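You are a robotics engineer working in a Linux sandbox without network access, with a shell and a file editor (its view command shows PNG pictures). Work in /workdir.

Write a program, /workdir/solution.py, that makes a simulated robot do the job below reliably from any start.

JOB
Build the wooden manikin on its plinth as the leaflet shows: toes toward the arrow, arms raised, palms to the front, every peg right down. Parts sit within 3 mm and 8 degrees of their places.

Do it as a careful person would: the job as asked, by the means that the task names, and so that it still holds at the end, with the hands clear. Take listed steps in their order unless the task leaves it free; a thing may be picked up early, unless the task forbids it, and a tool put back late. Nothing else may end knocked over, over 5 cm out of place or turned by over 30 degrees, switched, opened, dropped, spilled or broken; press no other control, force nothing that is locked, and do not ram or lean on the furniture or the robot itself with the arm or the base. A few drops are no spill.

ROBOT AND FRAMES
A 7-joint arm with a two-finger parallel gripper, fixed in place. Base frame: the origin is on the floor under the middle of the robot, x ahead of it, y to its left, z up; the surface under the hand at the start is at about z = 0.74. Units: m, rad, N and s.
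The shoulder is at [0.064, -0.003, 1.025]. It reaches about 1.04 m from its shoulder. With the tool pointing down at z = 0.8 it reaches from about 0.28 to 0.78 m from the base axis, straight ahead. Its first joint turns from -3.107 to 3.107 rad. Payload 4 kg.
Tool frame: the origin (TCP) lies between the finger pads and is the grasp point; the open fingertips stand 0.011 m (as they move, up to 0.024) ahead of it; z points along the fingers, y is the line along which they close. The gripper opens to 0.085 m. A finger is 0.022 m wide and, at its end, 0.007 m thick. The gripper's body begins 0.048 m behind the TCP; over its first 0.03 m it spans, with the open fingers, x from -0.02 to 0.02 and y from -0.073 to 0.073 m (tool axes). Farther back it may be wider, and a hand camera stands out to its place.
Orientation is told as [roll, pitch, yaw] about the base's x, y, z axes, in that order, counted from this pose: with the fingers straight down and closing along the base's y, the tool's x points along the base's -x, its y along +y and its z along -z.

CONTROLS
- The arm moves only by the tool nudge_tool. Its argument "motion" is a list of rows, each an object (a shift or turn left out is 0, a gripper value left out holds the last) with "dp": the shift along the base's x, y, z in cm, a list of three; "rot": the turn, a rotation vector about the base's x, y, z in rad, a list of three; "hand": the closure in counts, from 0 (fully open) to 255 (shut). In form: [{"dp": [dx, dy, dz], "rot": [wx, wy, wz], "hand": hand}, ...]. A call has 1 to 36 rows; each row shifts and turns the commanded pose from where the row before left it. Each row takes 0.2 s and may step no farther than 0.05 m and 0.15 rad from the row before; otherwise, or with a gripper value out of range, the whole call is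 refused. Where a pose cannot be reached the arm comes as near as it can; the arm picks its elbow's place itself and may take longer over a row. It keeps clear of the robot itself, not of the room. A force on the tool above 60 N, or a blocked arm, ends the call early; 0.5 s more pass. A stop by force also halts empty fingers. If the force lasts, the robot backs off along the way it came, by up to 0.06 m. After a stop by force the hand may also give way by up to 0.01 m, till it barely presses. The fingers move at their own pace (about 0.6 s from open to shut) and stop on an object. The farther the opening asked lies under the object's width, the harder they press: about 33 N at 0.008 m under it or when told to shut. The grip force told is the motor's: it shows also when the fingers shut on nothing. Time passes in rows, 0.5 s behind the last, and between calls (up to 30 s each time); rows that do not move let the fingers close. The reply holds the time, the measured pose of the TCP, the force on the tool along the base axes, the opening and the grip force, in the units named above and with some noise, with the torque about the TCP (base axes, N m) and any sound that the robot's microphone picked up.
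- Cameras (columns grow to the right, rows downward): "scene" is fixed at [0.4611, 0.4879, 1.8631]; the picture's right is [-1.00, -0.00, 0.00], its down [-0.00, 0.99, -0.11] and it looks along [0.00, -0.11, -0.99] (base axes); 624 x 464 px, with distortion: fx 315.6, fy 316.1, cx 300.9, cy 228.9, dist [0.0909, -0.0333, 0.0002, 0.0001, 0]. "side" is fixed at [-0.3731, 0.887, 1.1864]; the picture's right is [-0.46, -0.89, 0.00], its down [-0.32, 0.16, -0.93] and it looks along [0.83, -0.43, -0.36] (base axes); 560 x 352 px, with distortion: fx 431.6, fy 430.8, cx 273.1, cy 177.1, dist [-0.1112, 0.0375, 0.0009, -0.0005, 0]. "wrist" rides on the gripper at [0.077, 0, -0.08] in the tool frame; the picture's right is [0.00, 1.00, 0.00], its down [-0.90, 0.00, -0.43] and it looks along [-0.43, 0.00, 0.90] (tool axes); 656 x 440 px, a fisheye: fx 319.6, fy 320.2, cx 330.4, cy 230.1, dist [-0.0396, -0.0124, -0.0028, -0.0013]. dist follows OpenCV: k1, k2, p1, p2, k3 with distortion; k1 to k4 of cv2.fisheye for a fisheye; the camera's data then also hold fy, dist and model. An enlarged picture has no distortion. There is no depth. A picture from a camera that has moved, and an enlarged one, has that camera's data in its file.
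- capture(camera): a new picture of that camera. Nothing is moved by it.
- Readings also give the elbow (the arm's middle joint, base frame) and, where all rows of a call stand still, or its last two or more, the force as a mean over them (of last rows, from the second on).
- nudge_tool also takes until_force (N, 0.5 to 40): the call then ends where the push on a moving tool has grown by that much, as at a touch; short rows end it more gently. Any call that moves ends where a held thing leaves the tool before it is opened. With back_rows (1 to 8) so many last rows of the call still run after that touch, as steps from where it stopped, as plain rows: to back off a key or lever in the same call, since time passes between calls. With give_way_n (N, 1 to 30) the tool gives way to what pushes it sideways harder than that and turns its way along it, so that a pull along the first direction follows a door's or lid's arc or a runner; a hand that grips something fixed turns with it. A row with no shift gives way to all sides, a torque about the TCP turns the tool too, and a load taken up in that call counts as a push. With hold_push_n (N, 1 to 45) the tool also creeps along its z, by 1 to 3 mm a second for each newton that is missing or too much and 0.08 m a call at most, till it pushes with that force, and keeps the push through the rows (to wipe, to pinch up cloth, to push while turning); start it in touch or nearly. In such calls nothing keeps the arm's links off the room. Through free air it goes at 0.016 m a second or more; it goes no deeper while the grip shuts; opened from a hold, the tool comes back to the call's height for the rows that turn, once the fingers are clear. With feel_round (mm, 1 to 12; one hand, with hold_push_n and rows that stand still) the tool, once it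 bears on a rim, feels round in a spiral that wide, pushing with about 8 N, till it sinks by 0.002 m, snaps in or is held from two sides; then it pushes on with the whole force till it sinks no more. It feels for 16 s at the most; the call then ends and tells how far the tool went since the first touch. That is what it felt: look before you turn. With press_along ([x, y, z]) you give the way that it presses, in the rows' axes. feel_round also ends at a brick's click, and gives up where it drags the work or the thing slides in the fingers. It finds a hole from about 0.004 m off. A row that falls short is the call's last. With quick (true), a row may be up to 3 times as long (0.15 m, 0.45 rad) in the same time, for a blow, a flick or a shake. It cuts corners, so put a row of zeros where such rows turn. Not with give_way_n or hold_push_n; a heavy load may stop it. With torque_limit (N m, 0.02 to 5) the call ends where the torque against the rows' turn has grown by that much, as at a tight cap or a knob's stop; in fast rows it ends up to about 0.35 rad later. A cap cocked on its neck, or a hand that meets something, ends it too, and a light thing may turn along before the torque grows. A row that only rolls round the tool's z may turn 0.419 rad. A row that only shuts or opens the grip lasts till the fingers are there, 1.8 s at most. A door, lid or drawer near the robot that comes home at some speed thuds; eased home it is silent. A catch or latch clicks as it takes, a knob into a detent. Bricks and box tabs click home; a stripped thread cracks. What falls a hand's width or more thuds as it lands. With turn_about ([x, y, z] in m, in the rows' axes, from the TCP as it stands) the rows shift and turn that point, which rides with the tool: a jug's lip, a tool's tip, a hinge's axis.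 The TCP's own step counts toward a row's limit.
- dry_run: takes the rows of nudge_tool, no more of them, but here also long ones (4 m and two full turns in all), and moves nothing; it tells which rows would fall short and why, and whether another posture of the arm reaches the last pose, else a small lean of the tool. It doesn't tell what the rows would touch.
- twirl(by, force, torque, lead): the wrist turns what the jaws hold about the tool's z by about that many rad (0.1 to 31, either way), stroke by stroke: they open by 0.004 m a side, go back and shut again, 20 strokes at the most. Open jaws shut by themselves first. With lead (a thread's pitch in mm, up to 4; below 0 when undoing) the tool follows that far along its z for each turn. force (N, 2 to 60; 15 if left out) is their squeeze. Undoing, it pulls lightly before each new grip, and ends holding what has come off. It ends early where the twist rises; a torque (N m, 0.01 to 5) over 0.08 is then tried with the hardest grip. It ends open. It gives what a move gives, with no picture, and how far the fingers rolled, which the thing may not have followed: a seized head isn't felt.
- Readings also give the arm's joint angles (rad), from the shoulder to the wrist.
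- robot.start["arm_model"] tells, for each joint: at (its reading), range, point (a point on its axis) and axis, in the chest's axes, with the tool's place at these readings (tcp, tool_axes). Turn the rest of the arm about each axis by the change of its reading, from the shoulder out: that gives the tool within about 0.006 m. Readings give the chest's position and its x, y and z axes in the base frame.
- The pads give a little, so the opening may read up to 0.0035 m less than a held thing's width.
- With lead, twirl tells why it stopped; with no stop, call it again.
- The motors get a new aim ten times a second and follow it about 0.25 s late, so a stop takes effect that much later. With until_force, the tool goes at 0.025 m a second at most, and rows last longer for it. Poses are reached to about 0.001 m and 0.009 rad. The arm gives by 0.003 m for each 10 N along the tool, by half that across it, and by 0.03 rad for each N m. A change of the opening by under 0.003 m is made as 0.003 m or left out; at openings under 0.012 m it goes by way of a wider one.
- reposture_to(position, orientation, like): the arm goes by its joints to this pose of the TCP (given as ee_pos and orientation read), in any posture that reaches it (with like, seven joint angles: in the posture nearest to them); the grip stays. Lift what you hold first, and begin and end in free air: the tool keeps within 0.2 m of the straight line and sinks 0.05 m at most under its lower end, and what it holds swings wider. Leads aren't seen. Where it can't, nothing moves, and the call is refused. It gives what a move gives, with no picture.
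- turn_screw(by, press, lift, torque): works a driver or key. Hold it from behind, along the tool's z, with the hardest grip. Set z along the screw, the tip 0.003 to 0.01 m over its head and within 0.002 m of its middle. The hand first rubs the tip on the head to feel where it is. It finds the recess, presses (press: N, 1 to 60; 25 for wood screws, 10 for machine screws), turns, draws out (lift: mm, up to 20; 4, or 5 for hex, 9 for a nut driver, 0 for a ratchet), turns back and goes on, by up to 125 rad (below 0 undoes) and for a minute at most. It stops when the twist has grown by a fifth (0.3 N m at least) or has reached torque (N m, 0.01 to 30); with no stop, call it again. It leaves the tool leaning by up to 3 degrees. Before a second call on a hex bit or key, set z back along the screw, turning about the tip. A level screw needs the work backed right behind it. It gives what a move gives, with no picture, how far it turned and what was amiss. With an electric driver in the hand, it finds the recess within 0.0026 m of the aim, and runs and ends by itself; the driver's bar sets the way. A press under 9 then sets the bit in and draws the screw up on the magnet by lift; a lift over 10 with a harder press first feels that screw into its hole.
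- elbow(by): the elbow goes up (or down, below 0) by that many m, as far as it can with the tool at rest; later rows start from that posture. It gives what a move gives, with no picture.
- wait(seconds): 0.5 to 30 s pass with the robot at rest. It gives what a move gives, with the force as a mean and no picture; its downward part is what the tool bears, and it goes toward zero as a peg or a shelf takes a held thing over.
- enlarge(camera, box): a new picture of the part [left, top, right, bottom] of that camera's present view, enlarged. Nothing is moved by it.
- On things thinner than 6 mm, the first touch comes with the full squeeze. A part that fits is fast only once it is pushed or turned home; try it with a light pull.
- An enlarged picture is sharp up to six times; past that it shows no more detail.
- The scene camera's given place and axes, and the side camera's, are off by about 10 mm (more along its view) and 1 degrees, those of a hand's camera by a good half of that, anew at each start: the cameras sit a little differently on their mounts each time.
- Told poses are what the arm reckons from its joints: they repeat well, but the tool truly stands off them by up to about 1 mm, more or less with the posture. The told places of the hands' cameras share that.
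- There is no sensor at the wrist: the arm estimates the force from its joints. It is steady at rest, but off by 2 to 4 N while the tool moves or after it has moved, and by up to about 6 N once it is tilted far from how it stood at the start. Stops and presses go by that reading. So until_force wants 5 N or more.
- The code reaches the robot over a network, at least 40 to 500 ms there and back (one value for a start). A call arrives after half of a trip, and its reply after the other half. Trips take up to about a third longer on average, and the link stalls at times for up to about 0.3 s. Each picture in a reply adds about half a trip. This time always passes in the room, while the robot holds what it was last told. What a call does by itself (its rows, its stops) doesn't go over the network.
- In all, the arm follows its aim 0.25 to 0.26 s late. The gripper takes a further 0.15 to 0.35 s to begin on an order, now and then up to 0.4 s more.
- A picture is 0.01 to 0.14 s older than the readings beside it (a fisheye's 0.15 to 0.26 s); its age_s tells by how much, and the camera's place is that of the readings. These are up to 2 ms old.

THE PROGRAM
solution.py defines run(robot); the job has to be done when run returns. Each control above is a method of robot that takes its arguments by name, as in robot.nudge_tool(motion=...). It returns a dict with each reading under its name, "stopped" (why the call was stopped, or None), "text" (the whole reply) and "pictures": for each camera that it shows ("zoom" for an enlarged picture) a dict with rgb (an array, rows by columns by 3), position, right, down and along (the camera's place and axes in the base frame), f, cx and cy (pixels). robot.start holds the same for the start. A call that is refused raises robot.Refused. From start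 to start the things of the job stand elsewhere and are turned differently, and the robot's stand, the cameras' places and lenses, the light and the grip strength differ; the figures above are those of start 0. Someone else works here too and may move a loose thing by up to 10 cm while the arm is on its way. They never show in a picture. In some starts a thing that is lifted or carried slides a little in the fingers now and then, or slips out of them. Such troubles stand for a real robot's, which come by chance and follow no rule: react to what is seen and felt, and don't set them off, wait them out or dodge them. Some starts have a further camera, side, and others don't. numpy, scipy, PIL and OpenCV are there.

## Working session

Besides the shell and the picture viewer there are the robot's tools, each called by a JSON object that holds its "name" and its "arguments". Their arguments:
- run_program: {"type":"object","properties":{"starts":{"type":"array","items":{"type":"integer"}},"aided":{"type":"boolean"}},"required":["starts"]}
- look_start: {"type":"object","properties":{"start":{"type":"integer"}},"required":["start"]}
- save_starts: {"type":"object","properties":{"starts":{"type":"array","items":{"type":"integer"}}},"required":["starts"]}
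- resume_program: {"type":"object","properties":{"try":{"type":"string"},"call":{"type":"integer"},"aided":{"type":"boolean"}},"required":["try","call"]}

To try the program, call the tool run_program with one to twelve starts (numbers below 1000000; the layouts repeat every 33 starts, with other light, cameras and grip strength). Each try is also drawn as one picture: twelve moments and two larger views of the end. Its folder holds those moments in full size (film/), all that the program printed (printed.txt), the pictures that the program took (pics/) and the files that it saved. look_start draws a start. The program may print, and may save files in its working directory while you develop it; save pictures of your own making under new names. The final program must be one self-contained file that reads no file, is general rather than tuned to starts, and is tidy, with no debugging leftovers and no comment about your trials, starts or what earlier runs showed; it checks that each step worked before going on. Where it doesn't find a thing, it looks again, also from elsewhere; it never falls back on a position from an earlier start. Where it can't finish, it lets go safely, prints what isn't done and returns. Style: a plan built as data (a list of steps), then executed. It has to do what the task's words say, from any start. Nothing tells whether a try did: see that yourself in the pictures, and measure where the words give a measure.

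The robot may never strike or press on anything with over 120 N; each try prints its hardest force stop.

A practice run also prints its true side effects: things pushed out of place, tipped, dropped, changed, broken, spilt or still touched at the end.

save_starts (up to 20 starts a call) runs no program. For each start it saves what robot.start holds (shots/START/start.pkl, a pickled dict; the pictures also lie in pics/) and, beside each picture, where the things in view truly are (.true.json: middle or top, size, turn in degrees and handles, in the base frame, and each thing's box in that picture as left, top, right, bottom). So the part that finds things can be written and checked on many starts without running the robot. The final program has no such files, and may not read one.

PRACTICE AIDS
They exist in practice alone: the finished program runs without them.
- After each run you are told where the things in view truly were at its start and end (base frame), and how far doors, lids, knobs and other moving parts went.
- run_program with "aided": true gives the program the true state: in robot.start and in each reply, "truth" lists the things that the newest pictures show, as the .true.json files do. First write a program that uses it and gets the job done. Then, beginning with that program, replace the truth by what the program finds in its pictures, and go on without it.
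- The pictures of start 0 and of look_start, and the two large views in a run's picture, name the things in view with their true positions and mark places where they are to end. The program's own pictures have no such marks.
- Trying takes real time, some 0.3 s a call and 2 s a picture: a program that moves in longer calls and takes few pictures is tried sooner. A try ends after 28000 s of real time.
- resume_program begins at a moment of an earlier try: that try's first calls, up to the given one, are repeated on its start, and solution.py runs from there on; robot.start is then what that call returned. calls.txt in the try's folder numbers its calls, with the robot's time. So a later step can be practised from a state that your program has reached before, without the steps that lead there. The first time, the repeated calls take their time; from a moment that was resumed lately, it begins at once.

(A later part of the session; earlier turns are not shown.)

```bash
cd /workdir; ls; ls dev dev/src tmp; wc dev/src/*.py dev/*.py
```

```text
dev
pics
rooms
runs
shots
solution.py
start0
tmp
dev:
P.json
Pout.json
__pycache__
base.py
brief.py
collect.py
data.py
devhead.py
dv.py
exp1.py
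exp2.py
exp3.py
exp4.py
exp5.py
fitshape.py
lib.py
mock.py
mont.py
shp.py
src

dev/src:
00_head.py
10_models.py
20_vision.py
30_arm.py
35_finding.py
40_plan.py
50_job.py

tmp:
a.png
all_scene.png
all_side.png
all_wrist.png
b.png
built.py
c.py
c2.py
c3.py
c4.py
c5.py
col.pkl
fit0.png
fit1.png
g.py
gt.pkl
i.py
j.py
j0.txt
j1.txt
j2.py
k.py
l.py
m.py
m2.py
o.py
p.py
q.py
r.py
s.py
t.py
u.py
u.txt
v.py
w.py
   129    531   3762 dev/src/00_head.py
   204   1469  10340 dev/src/10_models.py
   318   2070  15711 dev/src/20_vision.py
   299   1781  15489 dev/src/30_arm.py
   363   2218  19328 dev/src/35_finding.py
   164    985   8244 dev/src/40_plan.py
   293   1615  15090 dev/src/50_job.py
    99    284   4646 dev/base.py
    10     43    545 dev/brief.py
    44    123   2461 dev/collect.py
     5     14    216 dev/data.py
    29    177   1434 dev/devhead.py
    26     82   1482 dev/dv.py
    60    203   3623 dev/exp1.py
    20     44   1103 dev/exp2.py
    29     67   1547 dev/exp3.py
    11     25    704 dev/exp4.py
    26     89   1670 dev/exp5.py
    97    408   6076 dev/fitshape.py
     8     17    338 dev/lib.py
   126    511   9908 dev/mock.py
    14     40    783 dev/mont.py
    84    232   5251 dev/shp.py
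  2458  13028 129751 total
```

```bash
cd /workdir; cat dev/src/00_head.py dev/src/10_models.py
```

```text
"""Builds the wooden manikin on its plinth, in the leaflet's order.

The hand camera is calibrated on the plinth, and every part is found by fitting its outline to
enlarged pictures. Each step of PLAN takes one part, measures it in the fingers, pushes its peg
home and looks whether it sits. Lengths are in metres, except in the part drawings (millimetres).
Poses are 4 x 4 matrices in the base frame.
"""
import copy
import itertools
from dataclasses import dataclass
from functools import lru_cache

import cv2
import numpy as np
from scipy import ndimage
from scipy.spatial import ConvexHull, cKDTree
from scipy.spatial.transform import Rotation

MM = 0.001
DEG = np.pi / 180
X, Y, Z = np.eye(3)
DOWN = np.diag([-1.0, 1.0, -1.0])


class Trouble(Exception):
    """A step did not work, and may be tried again."""


# ---------------------------------------------------------------- geometry

def unit(v):
    v = np.asarray(v, float)
    return v / np.linalg.norm(v, axis=-1, keepdims=True)


def turn(vector):
    return cv2.Rodrigues(np.asarray(vector, float))[0]


def turn_vector(R):
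    return Rotation.from_matrix(R).as_rotvec()


def pose(R=np.eye(3), p=(0, 0, 0)):
    T = np.eye(4)
    T[:3, :3], T[:3, 3] = R, p
    return T


def flat_pose(x, y, z, yaw=0.0):
    return pose(turn(Z * yaw), (x, y, z))


def inverse(T):
    return pose(T[:3, :3].T, -T[:3, :3].T @ T[:3, 3])


def apply(T, points):
    return np.asarray(points) @ T[:3, :3].T + T[:3, 3]


def shifted(T, shift):
    return pose(T[:3, :3], T[:3, 3] + shift)


def moved(T, step, pivot):
    """A pose turned about a pivot by a step's first half, and shifted by its second."""
    R = turn(step[:3])
    return pose(R @ T[:3, :3], R @ (T[:3, 3] - pivot) + pivot + step[3:])


def difference(A, B):
    """The turn vector and the shift that lead from pose B to pose A."""
    return turn_vector(A[:3, :3] @ B[:3, :3].T), A[:3, 3] - B[:3, 3]


def tipped_up(direction):
    """The shortest turn that takes a direction to the vertical."""
    direction = unit(direction)
    axis = np.cross(direction, Z)
    sine = np.linalg.norm(axis)
    return turn((axis / sine if sine > 1e-9 else X) * np.arctan2(sine, direction[2]))


def heading(v):
    return float(np.arctan2(v[1], v[0]))


def wrapped(angle, period=2 * np.pi):
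    return (angle + period / 2) % period - period / 2


def thinned(points, cell):
    return points[np.unique(np.round(points / cell), axis=0, return_index=True)[1]]


def box_corners(low, high):
    return np.array(list(itertools.product(*zip(low, high))), float)


def skin(corners, cell):
    """Points all over the convex hull of some corners."""
    points = [corners]
    for a, b, c in corners[ConvexHull(corners).simplices]:
        n = int(max(np.linalg.norm([b - a, c - a, c - b], axis=1)) / cell * 1.5) + 1
        i, j = np.triu_indices(n + 1)
        points.append(a + np.outer(i, b - a) / n + np.outer(j - i, c - a) / n)
    return thinned(np.vstack(points), cell)


def faces(corners):
    """The planes (normal, offset) that bound the convex hull of some corners."""
    planes = ConvexHull(corners).equations
    return planes[np.unique(np.round(planes * (300, 300, 300, 20000)), axis=0, return_index=True)[1]]


def beyond(planes, points):
    """How far points lie outside a convex solid; less than the truth off its edges."""
    return (points @ planes[:, :3].T + planes[:, 3]).max(-1)


def crosses(planes, eye, points):
    """Whether the line of sight to each point runs through a convex solid."""
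    start = planes[:, :3] @ eye + planes[:, 3]
    rate = (points - eye) @ planes[:, :3].T + 1e-12
    share = -start / rate
    enter = np.where(rate < 0, share, 0).max(1)
    return enter < np.where(rate > 0, share, 1).min(1).clip(None, 1)


# ---------------------------------------------------------------- the parts
# A part's origin is the root of its peg, z runs up the figure and the figure faces -y.

TABLE = 0.74
TRAY_HEIGHT = 17 * MM
PLINTH_HEIGHT = 20 * MM
PEG = 10.5 * MM
LEAFLET = np.array([(x, y, z) for y in (-0.215, 0.215) for x, z in ((0, 0), (0.16, 0.25), (0.24, 0.25), (0.24, 0))])
MOUTH, BORE, CHAMFER = 3.75 * MM, 2.95 * MM, 0.8 * MM


def turned(rings, squash=1.0):
    """A turned piece from (height, radius) pairs; squash flattens it from front to back."""
    a = np.arange(32) * np.pi / 16
    return np.vstack([np.c_[r * np.cos(a), r * squash * np.sin(a), np.full(32, z)] for z, r in rings])


def ball(x, z, radius, top):
    a = np.linspace(-1.5, np.arcsin((top - z) / radius), 13)
    return turned(zip(z + radius * np.sin(a), radius * np.cos(a))) + X * x


def peg(x=0):
    return np.vstack([box_corners((x - 3, -3, -10.1), (x + 3, 3, 0)),
                      box_corners((x - 2.6, -2.6, -10.5), (x + 2.6, 2.6, -10.1))])


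def shoe(sections, bevel=1.8):
    """A bevelled block from (y, half width at the sole, half width at the top, height) sections."""
    points = []
    for i, (y, sole, top, height) in enumerate(sections):
        inward = -1 if i == 0 else 1 if i == len(sections) - 1 else 0
        for width, z, up in ((sole, 0, 1), (top, height, -1)):
            for a, b, c in bevel * np.array([(0, 1, 1), (1, 1, 0), (1, 0, 1), (.3, 1, .3), (.42, .42, .42)]):
                points += [(side * (width - a), y + inward * b, z + up * c) for side in (-1, 1)]
    return np.array(points)


def steady_ups(pieces):
    """The directions that can point up when a body of convex pieces rests on a flat top."""
    hulls = [ConvexHull(piece) for piece in pieces]
    weight = np.average([skin(piece, 3 * MM).mean(0) for piece in pieces], 0, [hull.volume for hull in hulls])
    hull = ConvexHull(np.vstack(pieces))
    spokes, normals = hull.points[hull.simplices] - weight, hull.equations[:, :3]
    sides = np.einsum('ijk,ik->ij', np.cross(spokes, np.roll(spokes, 1, 1)), normals)
    return -normals[(sides > -1e-9).all(1) | (sides < 1e-9).all(1)]


@dataclass(eq=False)
class Kind:
    name: str
    pieces: list      # convex pieces
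    sockets: list     # the middle of each socket's mouth
    ways: int         # in how many turns about z it looks the same
    rests: list       # directions that point up when it lies or stands on a flat top
    grips: list       # (point, closing line, cost)

    def __post_init__(self):
        self.pieces = [np.asarray(piece, float) * MM for piece in self.pieces]
        self.sockets = [np.array(socket, float) * MM for socket in self.sockets]
        self.grips = [(np.array(point) * MM, unit(line), cost) for point, line, cost in self.grips]
        self.corners = np.vstack(self.pieces)
        self.middle = (self.corners.min(0) + self.corners.max(0)) / 2
        self.skin = np.vstack([skin(piece, 2.5 * MM) for piece in self.pieces])
        self.faces = [faces(piece) for piece in self.pieces]
        self.radius = np.linalg.norm(self.corners - self.middle, axis=1).max()
        self.turns = [flat_pose(0, 0, 0, 2 * np.pi * k / self.ways) for k in range(self.ways)]
        steady = steady_ups(self.pieces)
        self.rests = [steady[np.argmax(steady @ up)] for up in self.rests]

    def resting(self, up, yaw, x=0.0, y=0.0):
        """Its pose on the table with a direction of its own pointing up, and its middle over a place."""
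        R = turn(Z * yaw) @ tipped_up(up)
        return pose(R, (*((x, y) - (R @ self.middle)[:2]), TABLE - (self.corners @ R[2]).min()))


def all_round(point, cost, axis=Z):
    """Grips across a round piece, closing from any side."""
    return [(point, turn(unit(axis) * a) @ Y, cost) for a in np.arange(12) * np.pi / 12]


END_TO_END = ((0, 0, 10), Z, 1.0)


PLINTH = Kind('plinth', [box_corners((-70, -52.5, -20), (70, 52.5, 0))],
              [(-17, 7.5, 0), (17, 7.5, 0)], 1, [Z], [])
ARROW = np.array([(-12, -38, 0), (12, -38, 0), (0, -50, 0)]) * MM
FOOT = Kind('foot',
            [shoe([(11, 7, 6.7, 14.3), (-8.1, 8.2, 7.8, 14.4), (-28.1, 10.2, 9.7, 8.7), (-40.2, 6.5, 6.2, 5.8)]),
             ball(0, 21.2, 8, 26), peg()],
            [(0, 0, 26)], 1, [(0, .28, .96), X, -X],
            [((0, -2, 8), X, 0), ((0, 0, 3.5), Y, 0.8), END_TO_END, *all_round((0, 0, 21.2), 0.6)])
SHIN = Kind('shin', [turned([(0, 6.25), (16, 8.45), (37.8, 9.05), (53, 7.2)]), ball(0, 58.7, 9.05, 64), peg()],
            [(0, 0, 64)], 4, [Z, X], [*all_round((0, 0, 37.8), 0), *all_round((0, 0, 58.7), 0.8), END_TO_END])
THIGH = Kind('thigh', [turned([(0, 7.85), (16.4, 11.05), (39.1, 12.2), (54.5, 9.8)]), ball(0, 59.7, 10.5, 66), peg()],
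             [(0, 0, 66)], 4, [Z, X], [*all_round((0, 0, 39.1), 0), *all_round((0, 0, 59.7), 0.8), END_TO_END])
HIPS = Kind('hips',
            [turned([(0, 26.1), (6.4, 29.4), (19.7, 27.5), (23.8, 26.1), (36.5, 19.1)], .62),
             ball(0, 39, 15, 48), peg(-17), peg(17)],
            [(0, 0, 48)], 2, [Z, Y], [((0, 0, 8), Y, 0), ((0, 0, 8), X, 0.5), *all_round((0, 0, 39), 0.9)])
CHEST = Kind('chest',
             [turned([(0, 16), (8, 21), (27.4, 27.3), (36.5, 28.3), (41.4, 27), (46.6, 20.1)], .64),
              ball(0, 53.3, 8, 58), ball(-35, 43.6, 9, 49), ball(35, 43.6, 9, 49), peg()],
             [(0, 0, 58), (-35, 0, 49), (35, 0, 49)], 2, [Z, (0, 1, .21)],
             [((0, 0, 35), Y, 0), ((0, 0, 31), X, 0.6), END_TO_END, *all_round((0, 0, 53.3), 1.1)])
HEAD = Kind('head',
            [turned([(5.6, 5.9), (14.3, 12.2), (17.4, 13.8), (29.7, 16.5), (34.1, 16.7), (42.2, 13.9),
                     (45.4, 12.05), (48.1, 8.75), (50.6, 2.5)]), turned([(0, 6.2), (6.6, 6.2)]), peg()],
            [], 4, [Z, (1, 0, .25)], [*all_round((0, 0, 32.5), 0), END_TO_END])
UPPER_ARM = Kind('upper arm',
                 [turned([(0, 7.25), (13, 8.2), (29.2, 7.15), (41.2, 5.85)]) @ turn(Y * 75.5 * DEG).T + (5.55, 0, 9.55),
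                  turned([(0, 6.8), (5.9, 9.1), (9.5, 9), (14.4, 7.75), (17.9, 3.35), (18.3, .5)]),
                  ball(52, 23.7, 8, 28.5), peg()],
                 [(52, 0, 28.5)], 1, [(-.45, 0, .89), Y, -Y, (.2, .6, -.8), (.2, -.6, -.8)],
                 [((0, 0, 7.5), Y, 0), ((0, 0, 8), (52, 0, 15.7), 1.0), ((0, 0, 8), Z, 1.2),
                  *all_round((19, 0, 13), 0.3, (4, 0, 1)), *all_round((52, 0, 23.7), 1.5)])
FOREARM = Kind('forearm', [turned([(0, 6.45), (10.6, 7.7), (24.6, 7.55), (34.5, 6.1)]), ball(0, 41.5, 7.5, 46), peg()],
               [(0, 0, 46)], 4, [Z, X], [*all_round((0, 0, 24.6), 0), *all_round((0, 0, 41.5), 0.8), END_TO_END])
HAND = Kind('hand', [turned([(0, 7.5), (12.1, 10.8), (24.6, 10.05), (28.2, 9.1), (36, 4.05)], .55), peg()],
            [], 2, [Z, Y], [((0, 0, 19), Y, 0), ((0, 0, 17), X, 0.3), END_TO_END])
KINDS = (FOOT, SHIN, THIGH, HIPS, CHEST, HEAD, UPPER_ARM, FOREARM, HAND)


@dataclass(eq=False)
class Part:
    kind: Kind
    pose: np.ndarray

    @property
    def middle(self):
        return apply(self.pose, self.kind.middle)

    @property
    def pieces(self):
        return [apply(self.pose, piece) for piece in self.kind.pieces]

    @property
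    def skin(self):
        return apply(self.pose, self.kind.skin)


# ---------------------------------------------------------------- the gripper, in the tool's frame

FULL_OPENING = 0.085
PAD_LENGTH, PAD_WIDTH = 37.5 * MM, 22 * MM


def fingertip(opening):
    """How far the fingertips stand ahead of the TCP."""
    return np.sqrt(0.0575 ** 2 - (opening / 2 - 0.0055) ** 2) - 0.033


@lru_cache(maxsize=None)
def gripper_shape(opening_mm):
    w, tip = opening_mm / 2, fingertip(opening_mm * MM) / MM
    swing = np.arcsin((42.5 - 5.5) / 57.5) - np.arcsin((w - 5.5) / 57.5) - 0.13
    hinge = np.array([30.6 + 31.8 * np.cos(swing), -83 + 31.8 * np.sin(swing)])
    outlines = [(11, [(w, tip), (w + 7.5, tip), (w + 14.5, tip - 25), (w + 14.5, tip - 38), (w, tip - 38)]),
                (13.5, [(w + 2, tip - 37), (w + 16, tip - 33), (w + 32, tip - 47), (w + 2, tip - 50)]),
                (20, [(w + 2, tip - 40), (w + 32, tip - 47), hinge + (7, 0), (37, -95), (7, -80)])]
    pieces = [np.array([(x, side * y, z) for x in (-half, half) for y, z in outline])
              for half, outline in outlines for side in (-1, 1)]
    pieces += [box_corners((-31, -25, -95), (31, 25, -60)),
               turned([(-85, 39), (-140, 39), (-155, 46), (-310, 46)])[::4] * (1.05, 1.05, 1),
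               box_corners((-58, -18, -114), (0, 18, -74)),
               box_corners((0, -45, -165), (73, 45, -135)),
               np.vstack([box_corners((64, -14, -108), (100, 14, -83)), box_corners((30, -8, -125), (40, 8, -100))])]
    pieces = [piece * MM for piece in pieces]
    return pieces, [faces(piece) for piece in pieces]


def gripper(opening):
    """The convex pieces of the fingers, the body and the camera, and their faces."""
    return gripper_shape(round(opening / MM * 2) / 2)



class Shape:
    """The gripper and what it holds, as convex pieces that each keep a margin around them."""

    MARGINS = np.array([0, 0, 1, 1, 3, 3, 3, 8, 8, 8, 8]) * MM

    def __init__(self, opening, held=None):
        pieces, planes = gripper(opening)
        margins = list(self.MARGINS)
        if held:
            box = apply(held.pose, box_corners(held.kind.corners.min(0), held.kind.corners.max(0)))
            pieces, planes, margins = pieces + [box], planes + [faces(box)], margins + [0]
        self.planes = np.vstack([p - (0, 0, 0, margin) for p, margin in zip(planes, margins)])
        self.starts = np.cumsum([0] + [len(p) for p in planes[:-1]])
        self.corners = np.vstack(pieces)
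        self.margins = np.repeat(margins, [len(piece) for piece in pieces])
        self.low, self.high = self.corners.min(0) - 0.04, self.corners.max(0) + 0.04

    def lowest(self, tools):
        """The height of its lowest point at some tool poses."""
        return (tools[..., 2, :3] @ self.corners.T - self.margins).min(-1) + tools[..., 2, 3]

    def gap(self, points):
        """Its distance from some points in the tool's frame, up to 0.04 m."""
        points = points[((points > self.low) & (points < self.high)).all(1)]
        sides = self.planes[:, :3] @ points.T + self.planes[:, 3:]
        return np.maximum.reduceat(sides, self.starts).min(initial=0.04)
```

```bash
cd /workdir; cat dev/src/20_vision.py
```

```text
# ---------------------------------------------------------------- pictures

def project(lens, local):
    """Pixels of points that are given in a camera's own axes."""
    xy, z = local[..., :2], local[..., 2:]
    if lens.get('model') == 'fisheye':
        r = np.linalg.norm(xy, axis=-1, keepdims=True) + 1e-9
        angle = np.arctan2(r, z).clip(0, 1.3)
        xy = xy / r * angle * np.polyval([*lens['dist'][::-1], 1], angle ** 2)
    else:
        xy = xy / np.maximum(z, 1e-3)
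        if 'dist' in lens:
            r2 = (xy ** 2).sum(-1, keepdims=True).clip(0, 1.5)
            xy = xy * (1 + r2 * (lens['dist'][0] + r2 * lens['dist'][1]))
    return xy * (lens['f'], lens.get('fy', lens['f'])) + (lens['cx'], lens['cy'])


def told_pose(picture):
    axes = np.c_[picture['right'], picture['down'], picture['along']]
    return pose(Rotation.from_matrix(axes).as_matrix(), picture['position'])


def sample(image, pixels, outside=0):
    """An image's values at rows by columns of pixels."""
    values = cv2.remap(image, pixels.astype(np.float32), None, cv2.INTER_LINEAR, borderValue=(outside,) * 3)
    return values.astype(np.float32)


def soft(x):
    return np.clip(0.5 + x, 0, 1)


def wood_map(rgb):
    """1 where a pixel is warm in colour, as wood is, 0 where it isn't, and between where it is burnt out."""
    red, green, blue = np.moveaxis(rgb.astype(np.float32), -1, 0)
    white = max(np.percentile(green[::3, ::3], 99.9), 225)
    burnt = soft((red - 0.94 * white) / 10) * soft((red - green + 7) / 6)
    return np.maximum(soft(((red - blue) / (red + blue + 20) - 0.11) / 0.05), burnt * np.clip((green - blue) / 34, 0.55, 1))


def table_map(rgb):
    """1 where a pixel has the table's blue-green, else 0."""
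    red, green, _ = np.moveaxis(rgb.astype(np.float32), -1, 0)
    return soft(((green - red) / (green + red + 20) - 0.075 + 0.06 * soft((green - 200) / 60)) / 0.02)


class Posture:
    """The arm at one moment. Its errors are the camera's turn and shift on its mount, and five joints' zeros."""

    USUAL_ERRORS = np.repeat((0.012, 0.008, 0.0015), (3, 3, 5))

    def __init__(self, reply, model):
        self.told = pose(Rotation.from_euler('xyz', reply['orientation']).as_matrix() @ DOWN, reply['ee_pos'])
        self.opening = reply['opening']
        T, motions = pose(p=reply['chest position']), []
        for at, point, axis, angle in zip(model['at'], model['point'], np.array(model['axis']), reply['joint angles']):
            motions.append(np.r_[T[:3, :3] @ axis, np.cross(T[:3, :3] @ axis, self.told[:3, 3] - apply(T, point))])
            R = turn(axis * (angle - at))
            T = T @ pose(R, point - R @ point)
        self.motions = np.transpose(motions[1:6])

    def tool(self, errors):
        return moved(self.told, self.motions @ errors[6:], self.told[:3, 3])

    def camera(self, errors, mount):
        return self.tool(errors) @ pose(turn(errors[:3]), errors[3:6]) @ mount


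class View:
    """A picture of the hand camera."""

    def __init__(self, picture, posture, errors):
        self.lens = {key: value for key, value in picture.items() if key != 'rgb'}
        self.rgb = cv2.GaussianBlur(picture['rgb'], (0, 0), 1.0)
        self.raw = picture['rgb']  # dev
        self.wood = wood_map(self.rgb)
        self.size = np.array(self.rgb.shape[1::-1])
        self.posture, self.opening = posture, posture.opening
        self.hiding = []                # parts that were in the fingers when it was taken
        self.mount = inverse(posture.told) @ told_pose(picture)
        self.correct(errors)

    def correct(self, errors):
        self.errors = errors  # dev
        self.tool, self.pose = self.posture.tool(errors), self.posture.camera(errors, self.mount)
        self.eye = self.pose[:3, 3]

    def carried_to(self, tool):
        """The same picture of a held part, had it been taken at another pose of the tool."""
        view = copy.copy(self)
        view.tool, view.pose = tool, tool @ inverse(self.tool) @ self.pose
        view.eye = view.pose[:3, 3]
        return view

    def local(self, points):
        return (points - self.eye) @ self.pose[:3, :3]

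    def pixels(self, points):
        return project(self.lens, self.local(points))

    def scale(self, point):
        """Pixels per metre at a point."""
        return self.lens['f'] / max(self.local(point)[2], 0.01)

    def covered(self, pieces, margin=0):
        """The pixels that some convex pieces cover."""
        mask = np.zeros(self.wood.shape, np.uint8)
        for piece in pieces:
            if self.local(piece)[:, 2].max() > 0.01:
                cv2.fillConvexPoly(mask, cv2.convexHull(self.pixels(piece).clip(-9999, 9999).astype(np.int32)), 1)
        return cv2.dilate(mask, np.ones((2 * margin + 1,) * 2, np.uint8)) > 0

    def unknown(self, parts=(), margin=3):
        """The pixels that tell nothing new: those of the fingers and of known parts, and the lens's dark rim."""
        pieces = [apply(self.tool, piece) for piece in gripper(self.opening)[0][:7]]
        mask = self.covered(pieces + [piece for part in parts for piece in part.pieces], margin)
        if 'dist' in self.lens:
            rows, columns = np.indices(mask.shape)
            mask |= np.hypot(columns - self.lens['cx'], rows - self.lens['cy']) > 0.97 * self.lens['f']
        return mask

    def shows(self, points, others=()):
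        """Which points lie in the picture, and neither behind the fingers nor behind other parts."""
        at = self.pixels(points)
        seen = ((at > 3) & (at < self.size - 4)).all(1)
        back = inverse(self.tool)
        for planes in gripper(self.opening)[1][:7]:
            seen &= ~crosses(planes, apply(back, self.eye), apply(back, points))
        for other in (*others, *self.hiding):
            rays = unit(points - self.eye)
            if (np.linalg.norm(np.cross(other.middle - self.eye, rays), axis=1) < other.kind.radius).any():
                back = inverse(other.pose)
                for planes in other.kind.faces:
                    seen &= ~crosses(planes + (0, 0, 0, 0.2 * MM), apply(back, self.eye), apply(back, points))
        return seen


# ---------------------------------------------------------------- fitting outlines

def outline(view, part, spacing):
    """Points on a part's outline (in its own frame), their normals in the picture, and their pieces."""
    hulls = []
    for piece in part.kind.pieces:
        at = view.pixels(apply(part.pose, piece))
        order = cv2.convexHull(at.astype(np.float32), returnPoints=False).ravel()
        sides = np.roll(at[order], -1, 0) - at[order]
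        lengths = np.linalg.norm(sides, axis=1) + 1e-9
        hulls.append((piece[order], at[order], sides, lengths, sides[:, ::-1] * (1, -1) / lengths[:, None]))
    found = []
    for k, (corners, at, sides, lengths, normals) in enumerate(hulls):
        run = np.r_[0, np.cumsum(lengths)]
        stops = np.arange(0.5, min(run[-1] / spacing, 600)) * (run[-1] / 600 if run[-1] > 600 * spacing else spacing)
        stops = stops[stops < run[-1]]
        j = np.searchsorted(run, stops) - 1
        share = ((stops - run[j]) / lengths[j])[:, None]
        here, keep = at[j] + sides[j] * share, np.ones(len(j), bool)
        for m, (_, other, _, _, outward) in enumerate(hulls):
            if m != k:
                keep &= (here @ outward.T - (other * outward).sum(1)).max(1) > 1.5
        points = corners[j] * (1 - share) + np.roll(corners, -1, 0)[j] * share
        found.append(np.c_[points, normals[j], np.full(len(j), k)][keep])
    found = np.vstack(found)
    return found[:, :3], found[:, 3:5], found[:, 5].astype(int)


def find_edges(view, at, normals, reach, rough):
    """How many pixels along each normal the wood ends, and how clear that edge is (0 to 1)."""
    steps = np.linspace(-1.5, 1.5, 36) * reach
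    grid = at[:, None] + normals[:, None] * steps[:, None]
    sums = np.cumsum(sample(view.wood if rough else view.rgb, grid), axis=1)
    fall = (2 * sums[:, 5:-6] - sums[:, :-11] - sums[:, 10:-1]) / 5
    places = (steps[5:-6] + steps[6:-5]) / 2
    if rough:
        strength = fall
    else:
        strength = np.linalg.norm(fall, axis=2)
        warmer = fall[..., 0] - fall[..., 2] > -0.1 * strength
        strength = strength * np.where(warmer, 1, 0.25) / 25
    best = (strength * np.exp(-0.6 * (places / reach) ** 2)).argmax(1)
    j = best.clip(1, len(places) - 2)
    a, b, c = (strength[np.arange(len(at)), j + k] for k in (-1, 0, 1))
    fine = np.clip((a - c) / (2 * (a - 2 * b + c) - 1e-6), -1, 1)
    return places[j] + fine * (steps[1] - steps[0]), np.clip((b - 0.15) * 1.6, 0, 1) * (best == j)


def edge_misses(view, part, reach, others=()):
    """For the visible outline: points, their pieces, the ways in which they can be seen to move,
    how far off the picture's edges lie that way, and how clear these are."""
    scale = view.scale(part.middle)
    points, normals, pieces = outline(view, part, max(3.0, reach * scale / 3))
    points = apply(part.pose, points)
    seen = view.shows(points, others) & (points[:, 2] > TABLE - 4 * MM)
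    points, normals, pieces = points[seen], normals[seen], pieces[seen]
    if not len(points):
        return points, pieces, points, np.zeros(0), np.zeros(0)
    local = view.local(points)
    misses, clear = find_edges(view, view.pixels(points), normals, max(3.0, reach * scale), reach > 2 * MM)
    ways = np.c_[normals, -(normals * local[:, :2]).sum(1) / local[:, 2]] @ view.pose[:3, :3].T
    return points, pieces, ways, misses * local[:, 2] / view.lens['f'], clear


def weights(misses, clear, reach):
    """Robust weights: an edge that lies far off counts for little."""
    spread = max(reach * 0.45, 0.15 * MM)
    return clear / (1 + (misses / spread) ** 2) ** 2 / spread ** 2 / 4


WIDE = (9, 9, 6, 6, 4, 2.5, 2.5, 1.2, 1.2, 0.6, 0.4)
NEAR = (4, 2.5, 1.5, 1.2, 0.8, 0.5, 0.4, 0.4)
FINE = (1.5, 1, 0.6, 0.4, 0.4)


def slack(turns, shifts, axes=np.eye(3)):
    """The stiffness that lets a fit turn by so many degrees about some axes, and shift by so many mm along them."""
    both = np.kron(np.eye(2), axes)
    return both @ np.diag(np.r_[np.ones(3) * turns * DEG, np.ones(3) * shifts * MM] ** -2.0) @ both.T


def fit(part, views, others=(), reaches=NEAR, stiffness=slack(12, 20)):
    """The part where its outline best meets the edges in some pictures; the search narrows through reaches (mm)."""
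    start, part = part, Part(part.kind, part.pose)
    for reach in np.array(reaches) * MM:
        away = np.r_[difference(part.pose, start.pose)[0], part.middle - start.middle]
        H, g = stiffness + np.diag(np.repeat((0.08, reach), 3) ** -2.0), -stiffness @ away
        for view in views:
            points, _, ways, misses, clear = edge_misses(view, part, reach, others)
            J = np.c_[np.cross(points - part.middle, ways), ways]
            w = weights(misses, clear, reach)
            H, g = H + J.T @ (J * w[:, None]), g + J.T @ (w * misses)
        part.pose = moved(part.pose, np.linalg.solve(H, g), part.middle)
    return part


def support(part, views, others=(), piece=None):
    """The share of a part's visible outline, or of one piece's, that lies on an edge."""
    hits = total = 0.0
    for view in views:
        _, pieces, _, misses, clear = edge_misses(view, part, 1.0 * MM, others)
        use = slice(None) if piece is None else pieces == piece
        near = max(0.3 * MM, 1.3 / view.scale(part.middle))
        hits += (np.minimum(2 * clear, 1) * np.exp(-0.5 * (misses / near) ** 2))[use].sum()
        total += len(misses[use])
    return hits / (total + 5)


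def square_scores(part, view, others, turns):
    """For some turns of a round part about its axis, how well its square socket and peg meet edges."""
    ring = np.array([(1, 1, 0), (-1, 1, 0), (-1, -1, 0), (1, -1, 0)])
    groups = [[(ring * 3 * MM - Z * 10.2 * MM, None), (ring * 3 * MM - Z * 10 * MM, ring * 3 * MM)]]
    back = inverse(part.pose)
    for socket in part.kind.sockets:
        if unit(apply(back, view.eye) - socket)[2] > 0.3:
            groups.append([(socket + ring * MOUTH, None), (socket + ring * BORE - Z * CHAMFER, None)])
    pixels = max(1.0, 0.22 * MM * view.scale(part.middle))
    share = np.linspace(0.15, 0.85, 7)[:, None, None]
    scores = np.zeros(len(turns))
    for group in groups:
        a = np.vstack([start for start, _ in group])
        b = np.vstack([np.roll(start, 1, 0) if end is None else end for start, end in group])
        points, ahead = (np.concatenate([(a + (b - a) * s).reshape(-1, 3) @ turn(Z * t).T for t in turns])
                         for s in (share, share + 0.05))
        tested = points + Z * 1.2 * MM * (group is not groups[0])
        seen = view.shows(apply(part.pose, tested), others)
        for planes in part.kind.faces:
            seen &= ~crosses(planes + (0, 0, 0, 0.25 * MM), apply(back, view.eye), tested)
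        at = view.pixels(apply(part.pose, points))
        normals = unit(view.pixels(apply(part.pose, ahead)) - at + 1e-9)[:, ::-1] * (pixels, -pixels)
        shifts = np.array(list(itertools.product((-0.8, 0, 0.8), repeat=2)))[:, None] * pixels
        one, other = (sample(view.rgb, at + shifts + side * normals) for side in (1, -1))
        contrast = np.linalg.norm(one - other, axis=2) / (np.linalg.norm(one + other, axis=2) + 60)
        votes = (np.sqrt(np.minimum(contrast, 0.25)) - 0.12) * seen
        scores += votes.reshape(9, len(turns), -1).sum(2).max(0)
    return scores


def squared(part, views, others=(), doubt=np.inf):
    """A round part turned about its axis as its square socket and peg show, and how clearly they do.

    doubt is how far off its present turn may be.
    """
    if part.kind.ways < 4:
        return part, np.inf
    turns = np.arange(-45, 45, 1.5) * DEG
    scores = sum(square_scores(part, view, others, turns) for view in views)
    scores = ndimage.gaussian_filter1d(scores, 1.3, mode='wrap') - 0.5 * np.minimum((turns / doubt) ** 2, 4)
    k = scores.argmax()
    a, b, c = scores[[k - 1, k, (k + 1) % len(turns)]]
    best = turns[k] + 0.75 * DEG * (a - c) / (a - 2 * b + c - 1e-9)
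    lead = b - scores[np.abs(wrapped(turns - best, np.pi / 2)) > 0.2].max()
    return Part(part.kind, part.pose @ flat_pose(0, 0, 0, best)), lead


def calibrate(sightings, errors, reaches):
    """Fits the arm's errors together with the poses of (part, views) pairs; gives the errors."""
    size = 6 * len(sightings)
    for reach in np.array(reaches) * MM:
        H = np.diag(np.r_[np.tile(np.repeat((0.1, 0.02), 3), len(sightings)), Posture.USUAL_ERRORS] ** -2.0)
        g = np.r_[np.zeros(size), -errors / Posture.USUAL_ERRORS ** 2]
        for k, (part, views) in enumerate(sightings):
            own = np.r_[6 * k:6 * k + 6, size:len(g)]
            for view in views:
                view.correct(errors)
                points, _, ways, misses, clear = edge_misses(view, part, reach)
                tool = -np.c_[np.cross(points - view.tool[:3, 3], ways), ways]
                J = np.c_[np.cross(points - part.middle, ways), ways,
                          tool @ np.kron(np.eye(2), view.tool[:3, :3]), tool @ view.posture.motions]
                w = weights(misses, clear, reach) * 100 / max(len(points), 100)
                H[np.ix_(own, own)] += J.T @ (J * w[:, None])
                g[own] += J.T @ (w * misses)
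        steps = np.linalg.solve(H, g)
        for (part, _), step in zip(sightings, steps[:size].reshape(-1, 6)):
            part.pose = moved(part.pose, step, part.middle)
        errors = errors + steps[size:]
    for _, views in sightings:
        for view in views:
            view.correct(errors)
    return errors
```

```bash
cd /workdir; cat dev/src/30_arm.py
```

```text
# ---------------------------------------------------------------- the arm

def about(axis, angles):
    return Rotation.from_rotvec(np.outer(angles, axis)).as_matrix()


class Linkage:
    """The arm with its elbow straight above the line from shoulder to wrist, for planning."""

    FLIP = np.diag([-1.0, -1.0, 1.0])
    LOW = np.array([-1.7, -0.35, 0.3, -2.1, 0.3, -2.88])
    HIGH = np.array([1.62, 1.6, 2.42, 2.1, 1.97, 2.88])

    def __init__(self, start):
        model = start['arm_model']
        joints = np.array(model['point'])
        self.shoulder = np.array(start['chest position']) + (joints[0, 0], joints[0, 1], joints[1, 2])
        self.upper, self.fore = np.linalg.norm(joints[[3, 5]] - joints[[1, 3]], axis=1)
        self.hand = np.linalg.norm(model['tcp'] - joints[5])

    def solve(self, poses):
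        """Six joint angles for each tool pose, and by how much they keep off their limits."""
        T = np.reshape(poses, (-1, 4, 4))
        d = T[:, :3, 3] - self.hand * T[:, :3, 2] - self.shoulder
        reach, a, b = np.linalg.norm(d, axis=1), self.upper, self.fore
        swing = np.arctan2(d[:, 1], d[:, 0])
        bend = np.arccos(np.clip((reach ** 2 - a * a - b * b) / (2 * a * b), -1, 1))
        lean = np.arccos(d[:, 2] / reach) - np.arctan2(b * np.sin(bend), a + b * np.cos(bend))
        M = (about(Z, swing) @ about(Y, lean + bend)).transpose(0, 2, 1) @ T[:, :3, :3] @ self.FLIP
        q = np.c_[swing, lean, bend, -np.arctan2(M[:, 1, 2], M[:, 0, 2]),
                  np.arccos(np.clip(M[:, 2, 2], -1, 1)), -np.arctan2(M[:, 2, 1], -M[:, 2, 0])]
        return q, np.minimum(q - self.LOW, self.HIGH - q).min(1)

    def place(self, angles):
        """Tool poses, elbows and wrists for rows of joint angles."""
        q = np.atleast_2d(angles)
        upper = about(Z, q[:, 0]) @ about(Y, q[:, 1])
        fore = upper @ about(Y, q[:, 2])
        T = np.tile(np.eye(4), (len(q), 1, 1))
        T[:, :3, :3] = fore @ about(Z, -q[:, 3]) @ about(Y, q[:, 4]) @ about(Z, -q[:, 5]) @ self.FLIP
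        elbow = self.shoulder + self.upper * upper[:, :, 2]
        wrist = elbow + self.fore * fore[:, :, 2]
        T[:, :3, 3] = wrist + self.hand * T[:, :3, 2]
        return T, elbow, wrist


class Room:
    """What is known to stand where."""

    def __init__(self, linkage):
        self.linkage = linkage
        self.table = TABLE
        self.unknown_height = 0.25      # things that are not found yet stand no higher
        self.edges = np.zeros((0, 3))   # the lines that bound the table's top
        self.leaflet = None
        self.trays = []
        self.plinth = None
        self.loose = []
        self.built = {}

    def parts(self, without=None):
        return [part for part in (self.plinth, *self.loose, *self.built.values()) if part and part is not without]

    def inside(self, points):
        """How far points lie within the table's edges."""
        return -(points[..., :2] @ self.edges[:, :2].T + self.edges[:, 2]).max(-1, initial=-1)

    def backed(self, eye, points):
        """Which points are seen against the table's top, and not against the floor or the leaflet."""
        landing = eye + (points - eye) * (eye[2] - TABLE) / (eye[2] - points[..., 2:])
        backed = self.inside(landing) > 4 * MM
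        if self.leaflet is not None:
            backed &= ~crosses(faces(self.leaflet), eye, landing.reshape(-1, 3)).reshape(backed.shape)
        return backed

    def cloud(self, site=None, without=None, more=()):
        """Points on all that is in the hand's way; they lie closer together near a site."""
        column = turned([(z, 0.07) for z in np.arange(0.7, 1.12, 0.03)]) + (*self.linkage.shoulder[:2], 0)
        solids = [column, *self.trays, *(part.skin for part in (*self.parts(without), *more))]
        points = np.vstack(solids + ([] if self.leaflet is None else [skin(self.leaflet, 0.015)]))
        near = np.zeros(len(points), bool) if site is None else np.linalg.norm(points - site, axis=1) < 0.09
        return np.vstack([points[near], thinned(points[~near], 0.009)])

    def forearm_gap(self, tool, cloud):
        high = cloud[cloud[:, 2] > TABLE + 0.12]
        high = high[np.hypot(high[:, 0], high[:, 1]) > 0.17]
        _, (elbow,), (wrist,) = self.linkage.place(self.linkage.solve(tool)[0])
        share = np.clip((high - wrist) @ (elbow - wrist) / self.linkage.fore ** 2, 0, 1)
        return np.linalg.norm(high - wrist - np.outer(share, elbow - wrist), axis=1).min(initial=1) - 0.07

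    def gap(self, tool, shape, cloud):
        """How far the hand and the forearm keep off the table and a cloud of points."""
        return min(shape.lowest(tool) - self.table - self.unknown_height, shape.gap(apply(inverse(tool), cloud)),
                   self.forearm_gap(tool, cloud))


def line_between(A, B, step, turn_step=0.1):
    """Poses on the straight way from A to B, without A."""
    spin, shift = difference(B, A)
    n = int(max(np.linalg.norm(shift) / step, np.linalg.norm(spin) / turn_step)) + 1
    return [pose(turn(spin * k / n) @ A[:3, :3], A[:3, 3] + shift * k / n) for k in range(1, n + 1)]


def row(shift=(0, 0, 0), spin=(0, 0, 0)):
    return {'dp': [100 * float(d) for d in shift], 'rot': [float(w) for w in spin]}


class Arm:
    SHIFT_STEP, TURN_STEP = 1 * MM, 0.5 * DEG   # the least that it moves along and about a base axis

    def __init__(self, robot, room):
        self.robot, self.room, self.linkage = robot, room, room.linkage
        self.held = None                        # the part in the fingers, in the tool's frame
        self.errors = np.zeros(11)
        self.note(robot.start)

    def note(self, reply):
        self.reply = reply
        self.posture = Posture(reply, self.robot.start['arm_model'])
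        self.opening = reply['opening']
        self.force = np.array(reply['wrist_force'])
        return reply.get('stopped')

    @property
    def tool(self):
        return self.posture.tool(self.errors)

    def shape(self):
        return Shape(self.opening, self.held)

    def angles(self):
        """The present posture in the linkage's terms."""
        q = self.linkage.solve(self.tool)[0][0]
        roll = self.reply['joint angles'][6]
        q[5] = roll + wrapped(q[5] - roll)
        return q

    def nudge(self, rows, **options):
        """Runs some rows; tells why it stopped, if it did."""
        for i in range(0, len(rows), 36):
            stopped = self.note(self.robot.nudge_tool(motion=rows[i:i + 36], **options))
            if stopped:
                log('      stopped:', stopped, self.force)  # dev
                return stopped
        return None

    def follow(self, poses, **options):
        return self.nudge([row(*difference(b, a)[::-1]) for a, b in zip([self.tool, *poses], poses)], **options)

    def straight(self, goal, step=0.025, **options):
        return self.follow(line_between(self.tool, goal, step), **options)

    def slide(self, shift, step=0.025, **options):
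        """Shifts by whole steps, which the arm follows more exactly than other ways."""
        shift = np.round(np.asarray(shift) / self.SHIFT_STEP) * self.SHIFT_STEP
        n = int(np.ceil(np.linalg.norm(shift) / step))
        return self.nudge([row(shift / n)] * n, **options) if n else None

    def settle(self, goal, point, tries=3):
        """Trims the pose by whole steps, so that a point that rides with the tool comes to its place."""
        for _ in range(tries):
            spin, lever = difference(goal, self.tool)[0], self.tool[:3, :3] @ point
            spins = (np.round(spin / self.TURN_STEP) + box_corners((-1, -1, 0), (0, 0, 0))[::2]) * self.TURN_STEP
            spins = np.vstack([spins, spins + (self.TURN_STEP, self.TURN_STEP, 0)])
            wanted = apply(goal, point) - apply(self.tool, point) - np.cross(spins, lever)
            shifts = np.round(wanted / self.SHIFT_STEP) * self.SHIFT_STEP
            misses = np.hypot(np.linalg.norm((wanted - shifts)[:, :2], axis=1), 0.025 * np.linalg.norm(spins - spin, axis=1))
            now = np.hypot(np.linalg.norm((apply(goal, point) - apply(self.tool, point)) * (1, 1, 0.3)), 0.025 * np.linalg.norm(spin))
            k = misses.argmin()
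            if now < misses[k] + 0.15 * MM:
                break
            n = int(max(np.linalg.norm(shifts[k]) / 0.01, np.linalg.norm(spins[k]) / 0.05)) + 1
            self.nudge([row(shifts[k] / n, spins[k] / n)] * n)

    def route(self, goal):
        """Tool poses, a row apart, on a way to the goal that keeps clear of the room."""
        start, (end,), (margin,) = self.angles(), *self.linkage.solve(goal)
        if margin < -0.03:
            raise Trouble('a pose is out of reach')
        shape, cloud = self.shape(), self.room.cloud()
        ends = [min(self.room.gap(T, shape, cloud), 0.03) for T in (self.tool, goal)]
        lift, chance = np.eye(6)[1], np.random.default_rng(0)
        ways = [[start - a * lift, end - b * lift]
                for a, b in sorted(itertools.product((0, 0.08, 0.18, 0.32, 0.5), repeat=2), key=sum)]
        ways += [[q + chance.normal(0, 0.25, 6) - 0.3 * lift for q in (start, end)] for _ in range(120)]
        best = (-np.inf, None)
        for way in ways:
            stops = [start, *np.clip(way, np.minimum(self.linkage.LOW, start), np.maximum(self.linkage.HIGH, start)), end]
            fine = np.vstack([np.linspace(a, b, int(np.abs(b - a).max() / 0.01) + 2) for a, b in zip(stops, stops[1:])])
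            poses = self.linkage.place(fine)[0]
            moves = np.diff(poses, axis=0)
            run = np.r_[0, np.cumsum(np.maximum(np.linalg.norm(moves[:, :3, 3], axis=1) / 0.04,
                                                np.linalg.norm(moves[:, :3, :3], axis=(1, 2)) / 0.17))]
            marks = np.unique(np.searchsorted(run, np.linspace(0, run[-1], int(run[-1] * 2) + 2)).clip(0, len(run) - 1))
            worst = np.inf
            for k in marks[np.argsort(np.abs(run[marks] - run[-1] / 2))]:
                wanted = min(0.03, ends[0] + 0.004 * run[k], ends[1] + 0.004 * (run[-1] - run[k]))
                worst = min(worst, self.room.gap(poses[k], shape, cloud) - wanted)
                if worst <= best[0]:
                    break
            else:
                count = int(run[-1]) + 2
                eased = np.interp(np.arange(1, count + 3), (0, 2, count, count + 2), np.array((0, 1, count - 1, count)) * run[-1] / count)
                best = (worst, [*poses[np.searchsorted(run, eased[:-1]).clip(0, len(run) - 1)], goal])
                if worst > -0.002:
                    break
        if best[0] < -0.02:
            raise Trouble('there is no clear way')
        return best[1]

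    def raise_elbow(self):
        """Brings the elbow back over the line from shoulder to wrist, with the tool at rest."""
        like = np.insert(self.angles(), 2, 0.0).tolist()
        try:
            self.note(self.robot.reposture_to(position=self.reply['ee_pos'], orientation=self.reply['orientation'], like=like))
        except self.robot.Refused:
            log('      reposture refused', like, self.reply['joint angles'])  # dev
            pass

    def travel(self, goal):
        for _ in range(3):
            if self.follow(self.route(goal)):
                raise Trouble('the arm was stopped on its way')
            spin, shift = difference(goal, self.tool)
            there = np.linalg.norm(shift) < 0.01 and np.linalg.norm(spin) < 0.05
            if not there: log('      short', shift * 1e3, spin, self.reply['joint angles'], self.linkage.solve(goal)[0], self.reply['text'][-200:])  # dev
            if abs(self.reply['joint angles'][2]) > 0.2 or not there:
                self.raise_elbow()
            if there:
                return
        raise Trouble('the arm fell short')

    def open_to(self, width):
        self.nudge([{'hand': int(round(255 * np.clip(1 - width / FULL_OPENING, 0, 1)))}])

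    def rest(self, seconds=0.5):
        self.note(self.robot.wait(seconds=seconds))


class Eyes:
    """The hand camera."""

    def __init__(self, robot, arm):
        self.robot, self.arm, self.room = robot, arm, arm.room
        self.lens = robot.start['pictures']['wrist']
        self.size = np.array(self.lens['rgb'].shape[1::-1])
        self.mount = inverse(arm.posture.told) @ told_pose(self.lens)

    def wide(self):
        self.arm.rest()
        return View(self.robot.capture(camera='wrist')['pictures']['wrist'], self.arm.posture, self.arm.errors)

    def close_up(self, point, size, rested=False):
        """An enlarged picture of what lies within a size around a point."""
        if not rested:
            self.arm.rest()
        local = apply(inverse(self.arm.posture.camera(self.arm.errors, self.mount)), point)
        half = np.clip(size / 2 / np.linalg.norm(local) * self.lens['f'], 55, self.size[1] / 2)
        middle = np.clip(project(self.lens, local), half, self.size - half)
        reply = self.robot.enlarge(camera='wrist', box=[int(v) for v in (*(middle - half), *(middle + half))])
        return View(reply['pictures']['zoom'], self.arm.posture, self.arm.errors)

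    def aimed(self, eye, target, up, above=0.0):
        """The tool pose that has the camera at a place and a target so far above the picture's middle."""
        along = unit(target - eye)
        right = unit(np.cross(along, up))
        return pose(np.c_[right, np.cross(along, right), along] @ turn(-X * above), eye) @ inverse(self.mount)

    def look_around(self, point, size, count, earlier=(), best_slant=0.5, distances=(0.24,), rolls=(None,)):
        """Pictures of a point from several sides; enlarged ones if a size is given."""
        views, cloud = [], self.room.cloud()
        others = cloud[np.linalg.norm((cloud - point)[:, :2], axis=1) > 0.04]
        for k in range(count):
            distance, wanted_roll = distances[k % len(distances)], rolls[k % len(rolls)]
            choices = np.array(list(itertools.product((0.2, 0.5, 0.75, 1.0), np.arange(12) * np.pi / 6,
                                                      np.arange(-3, 4) * 0.6, (distance, distance + 0.08))))
            slant, side, roll, far = choices.T
            rays = np.c_[np.sin(slant) * np.cos(side), np.sin(slant) * np.sin(side), np.cos(slant)]
            tools = np.array([self.aimed(point + ray * d, point, turn(Z * (heading(point) + r)) @ X, 12 * DEG)
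                              for ray, r, d in zip(rays, roll, far)])
            angles, margins = self.arm.linkage.solve(tools)
            costs = 0.15 * np.abs(angles - self.arm.angles()).max(1) + np.abs(slant - best_slant) + 4 * far
            if wanted_roll is not None:
                costs += 0.6 * np.abs(roll - wanted_roll)
            for view in (*earlier, *views):
                costs += 1.5 * np.maximum(0.8 - np.arccos(np.clip(rays @ unit(view.eye - point), -1, 1)), 0)
            hidden = [(np.linalg.norm(np.cross(others - point, ray), axis=1)[(others - point) @ ray > 0] < 0.02).any()
                      for ray in rays[::14]]
            costs += np.repeat(hidden, 14)
            shape = self.arm.shape()
            for j in np.argsort(costs):
                if margins[j] > 0.05 and self.room.gap(tools[j], shape, cloud) > 0.025:
                    self.arm.travel(tools[j])
                    views.append(self.close_up(point, size) if size else self.wide())
                    break
        if not views:
            raise Trouble('a place cannot be looked at')
        return views
```

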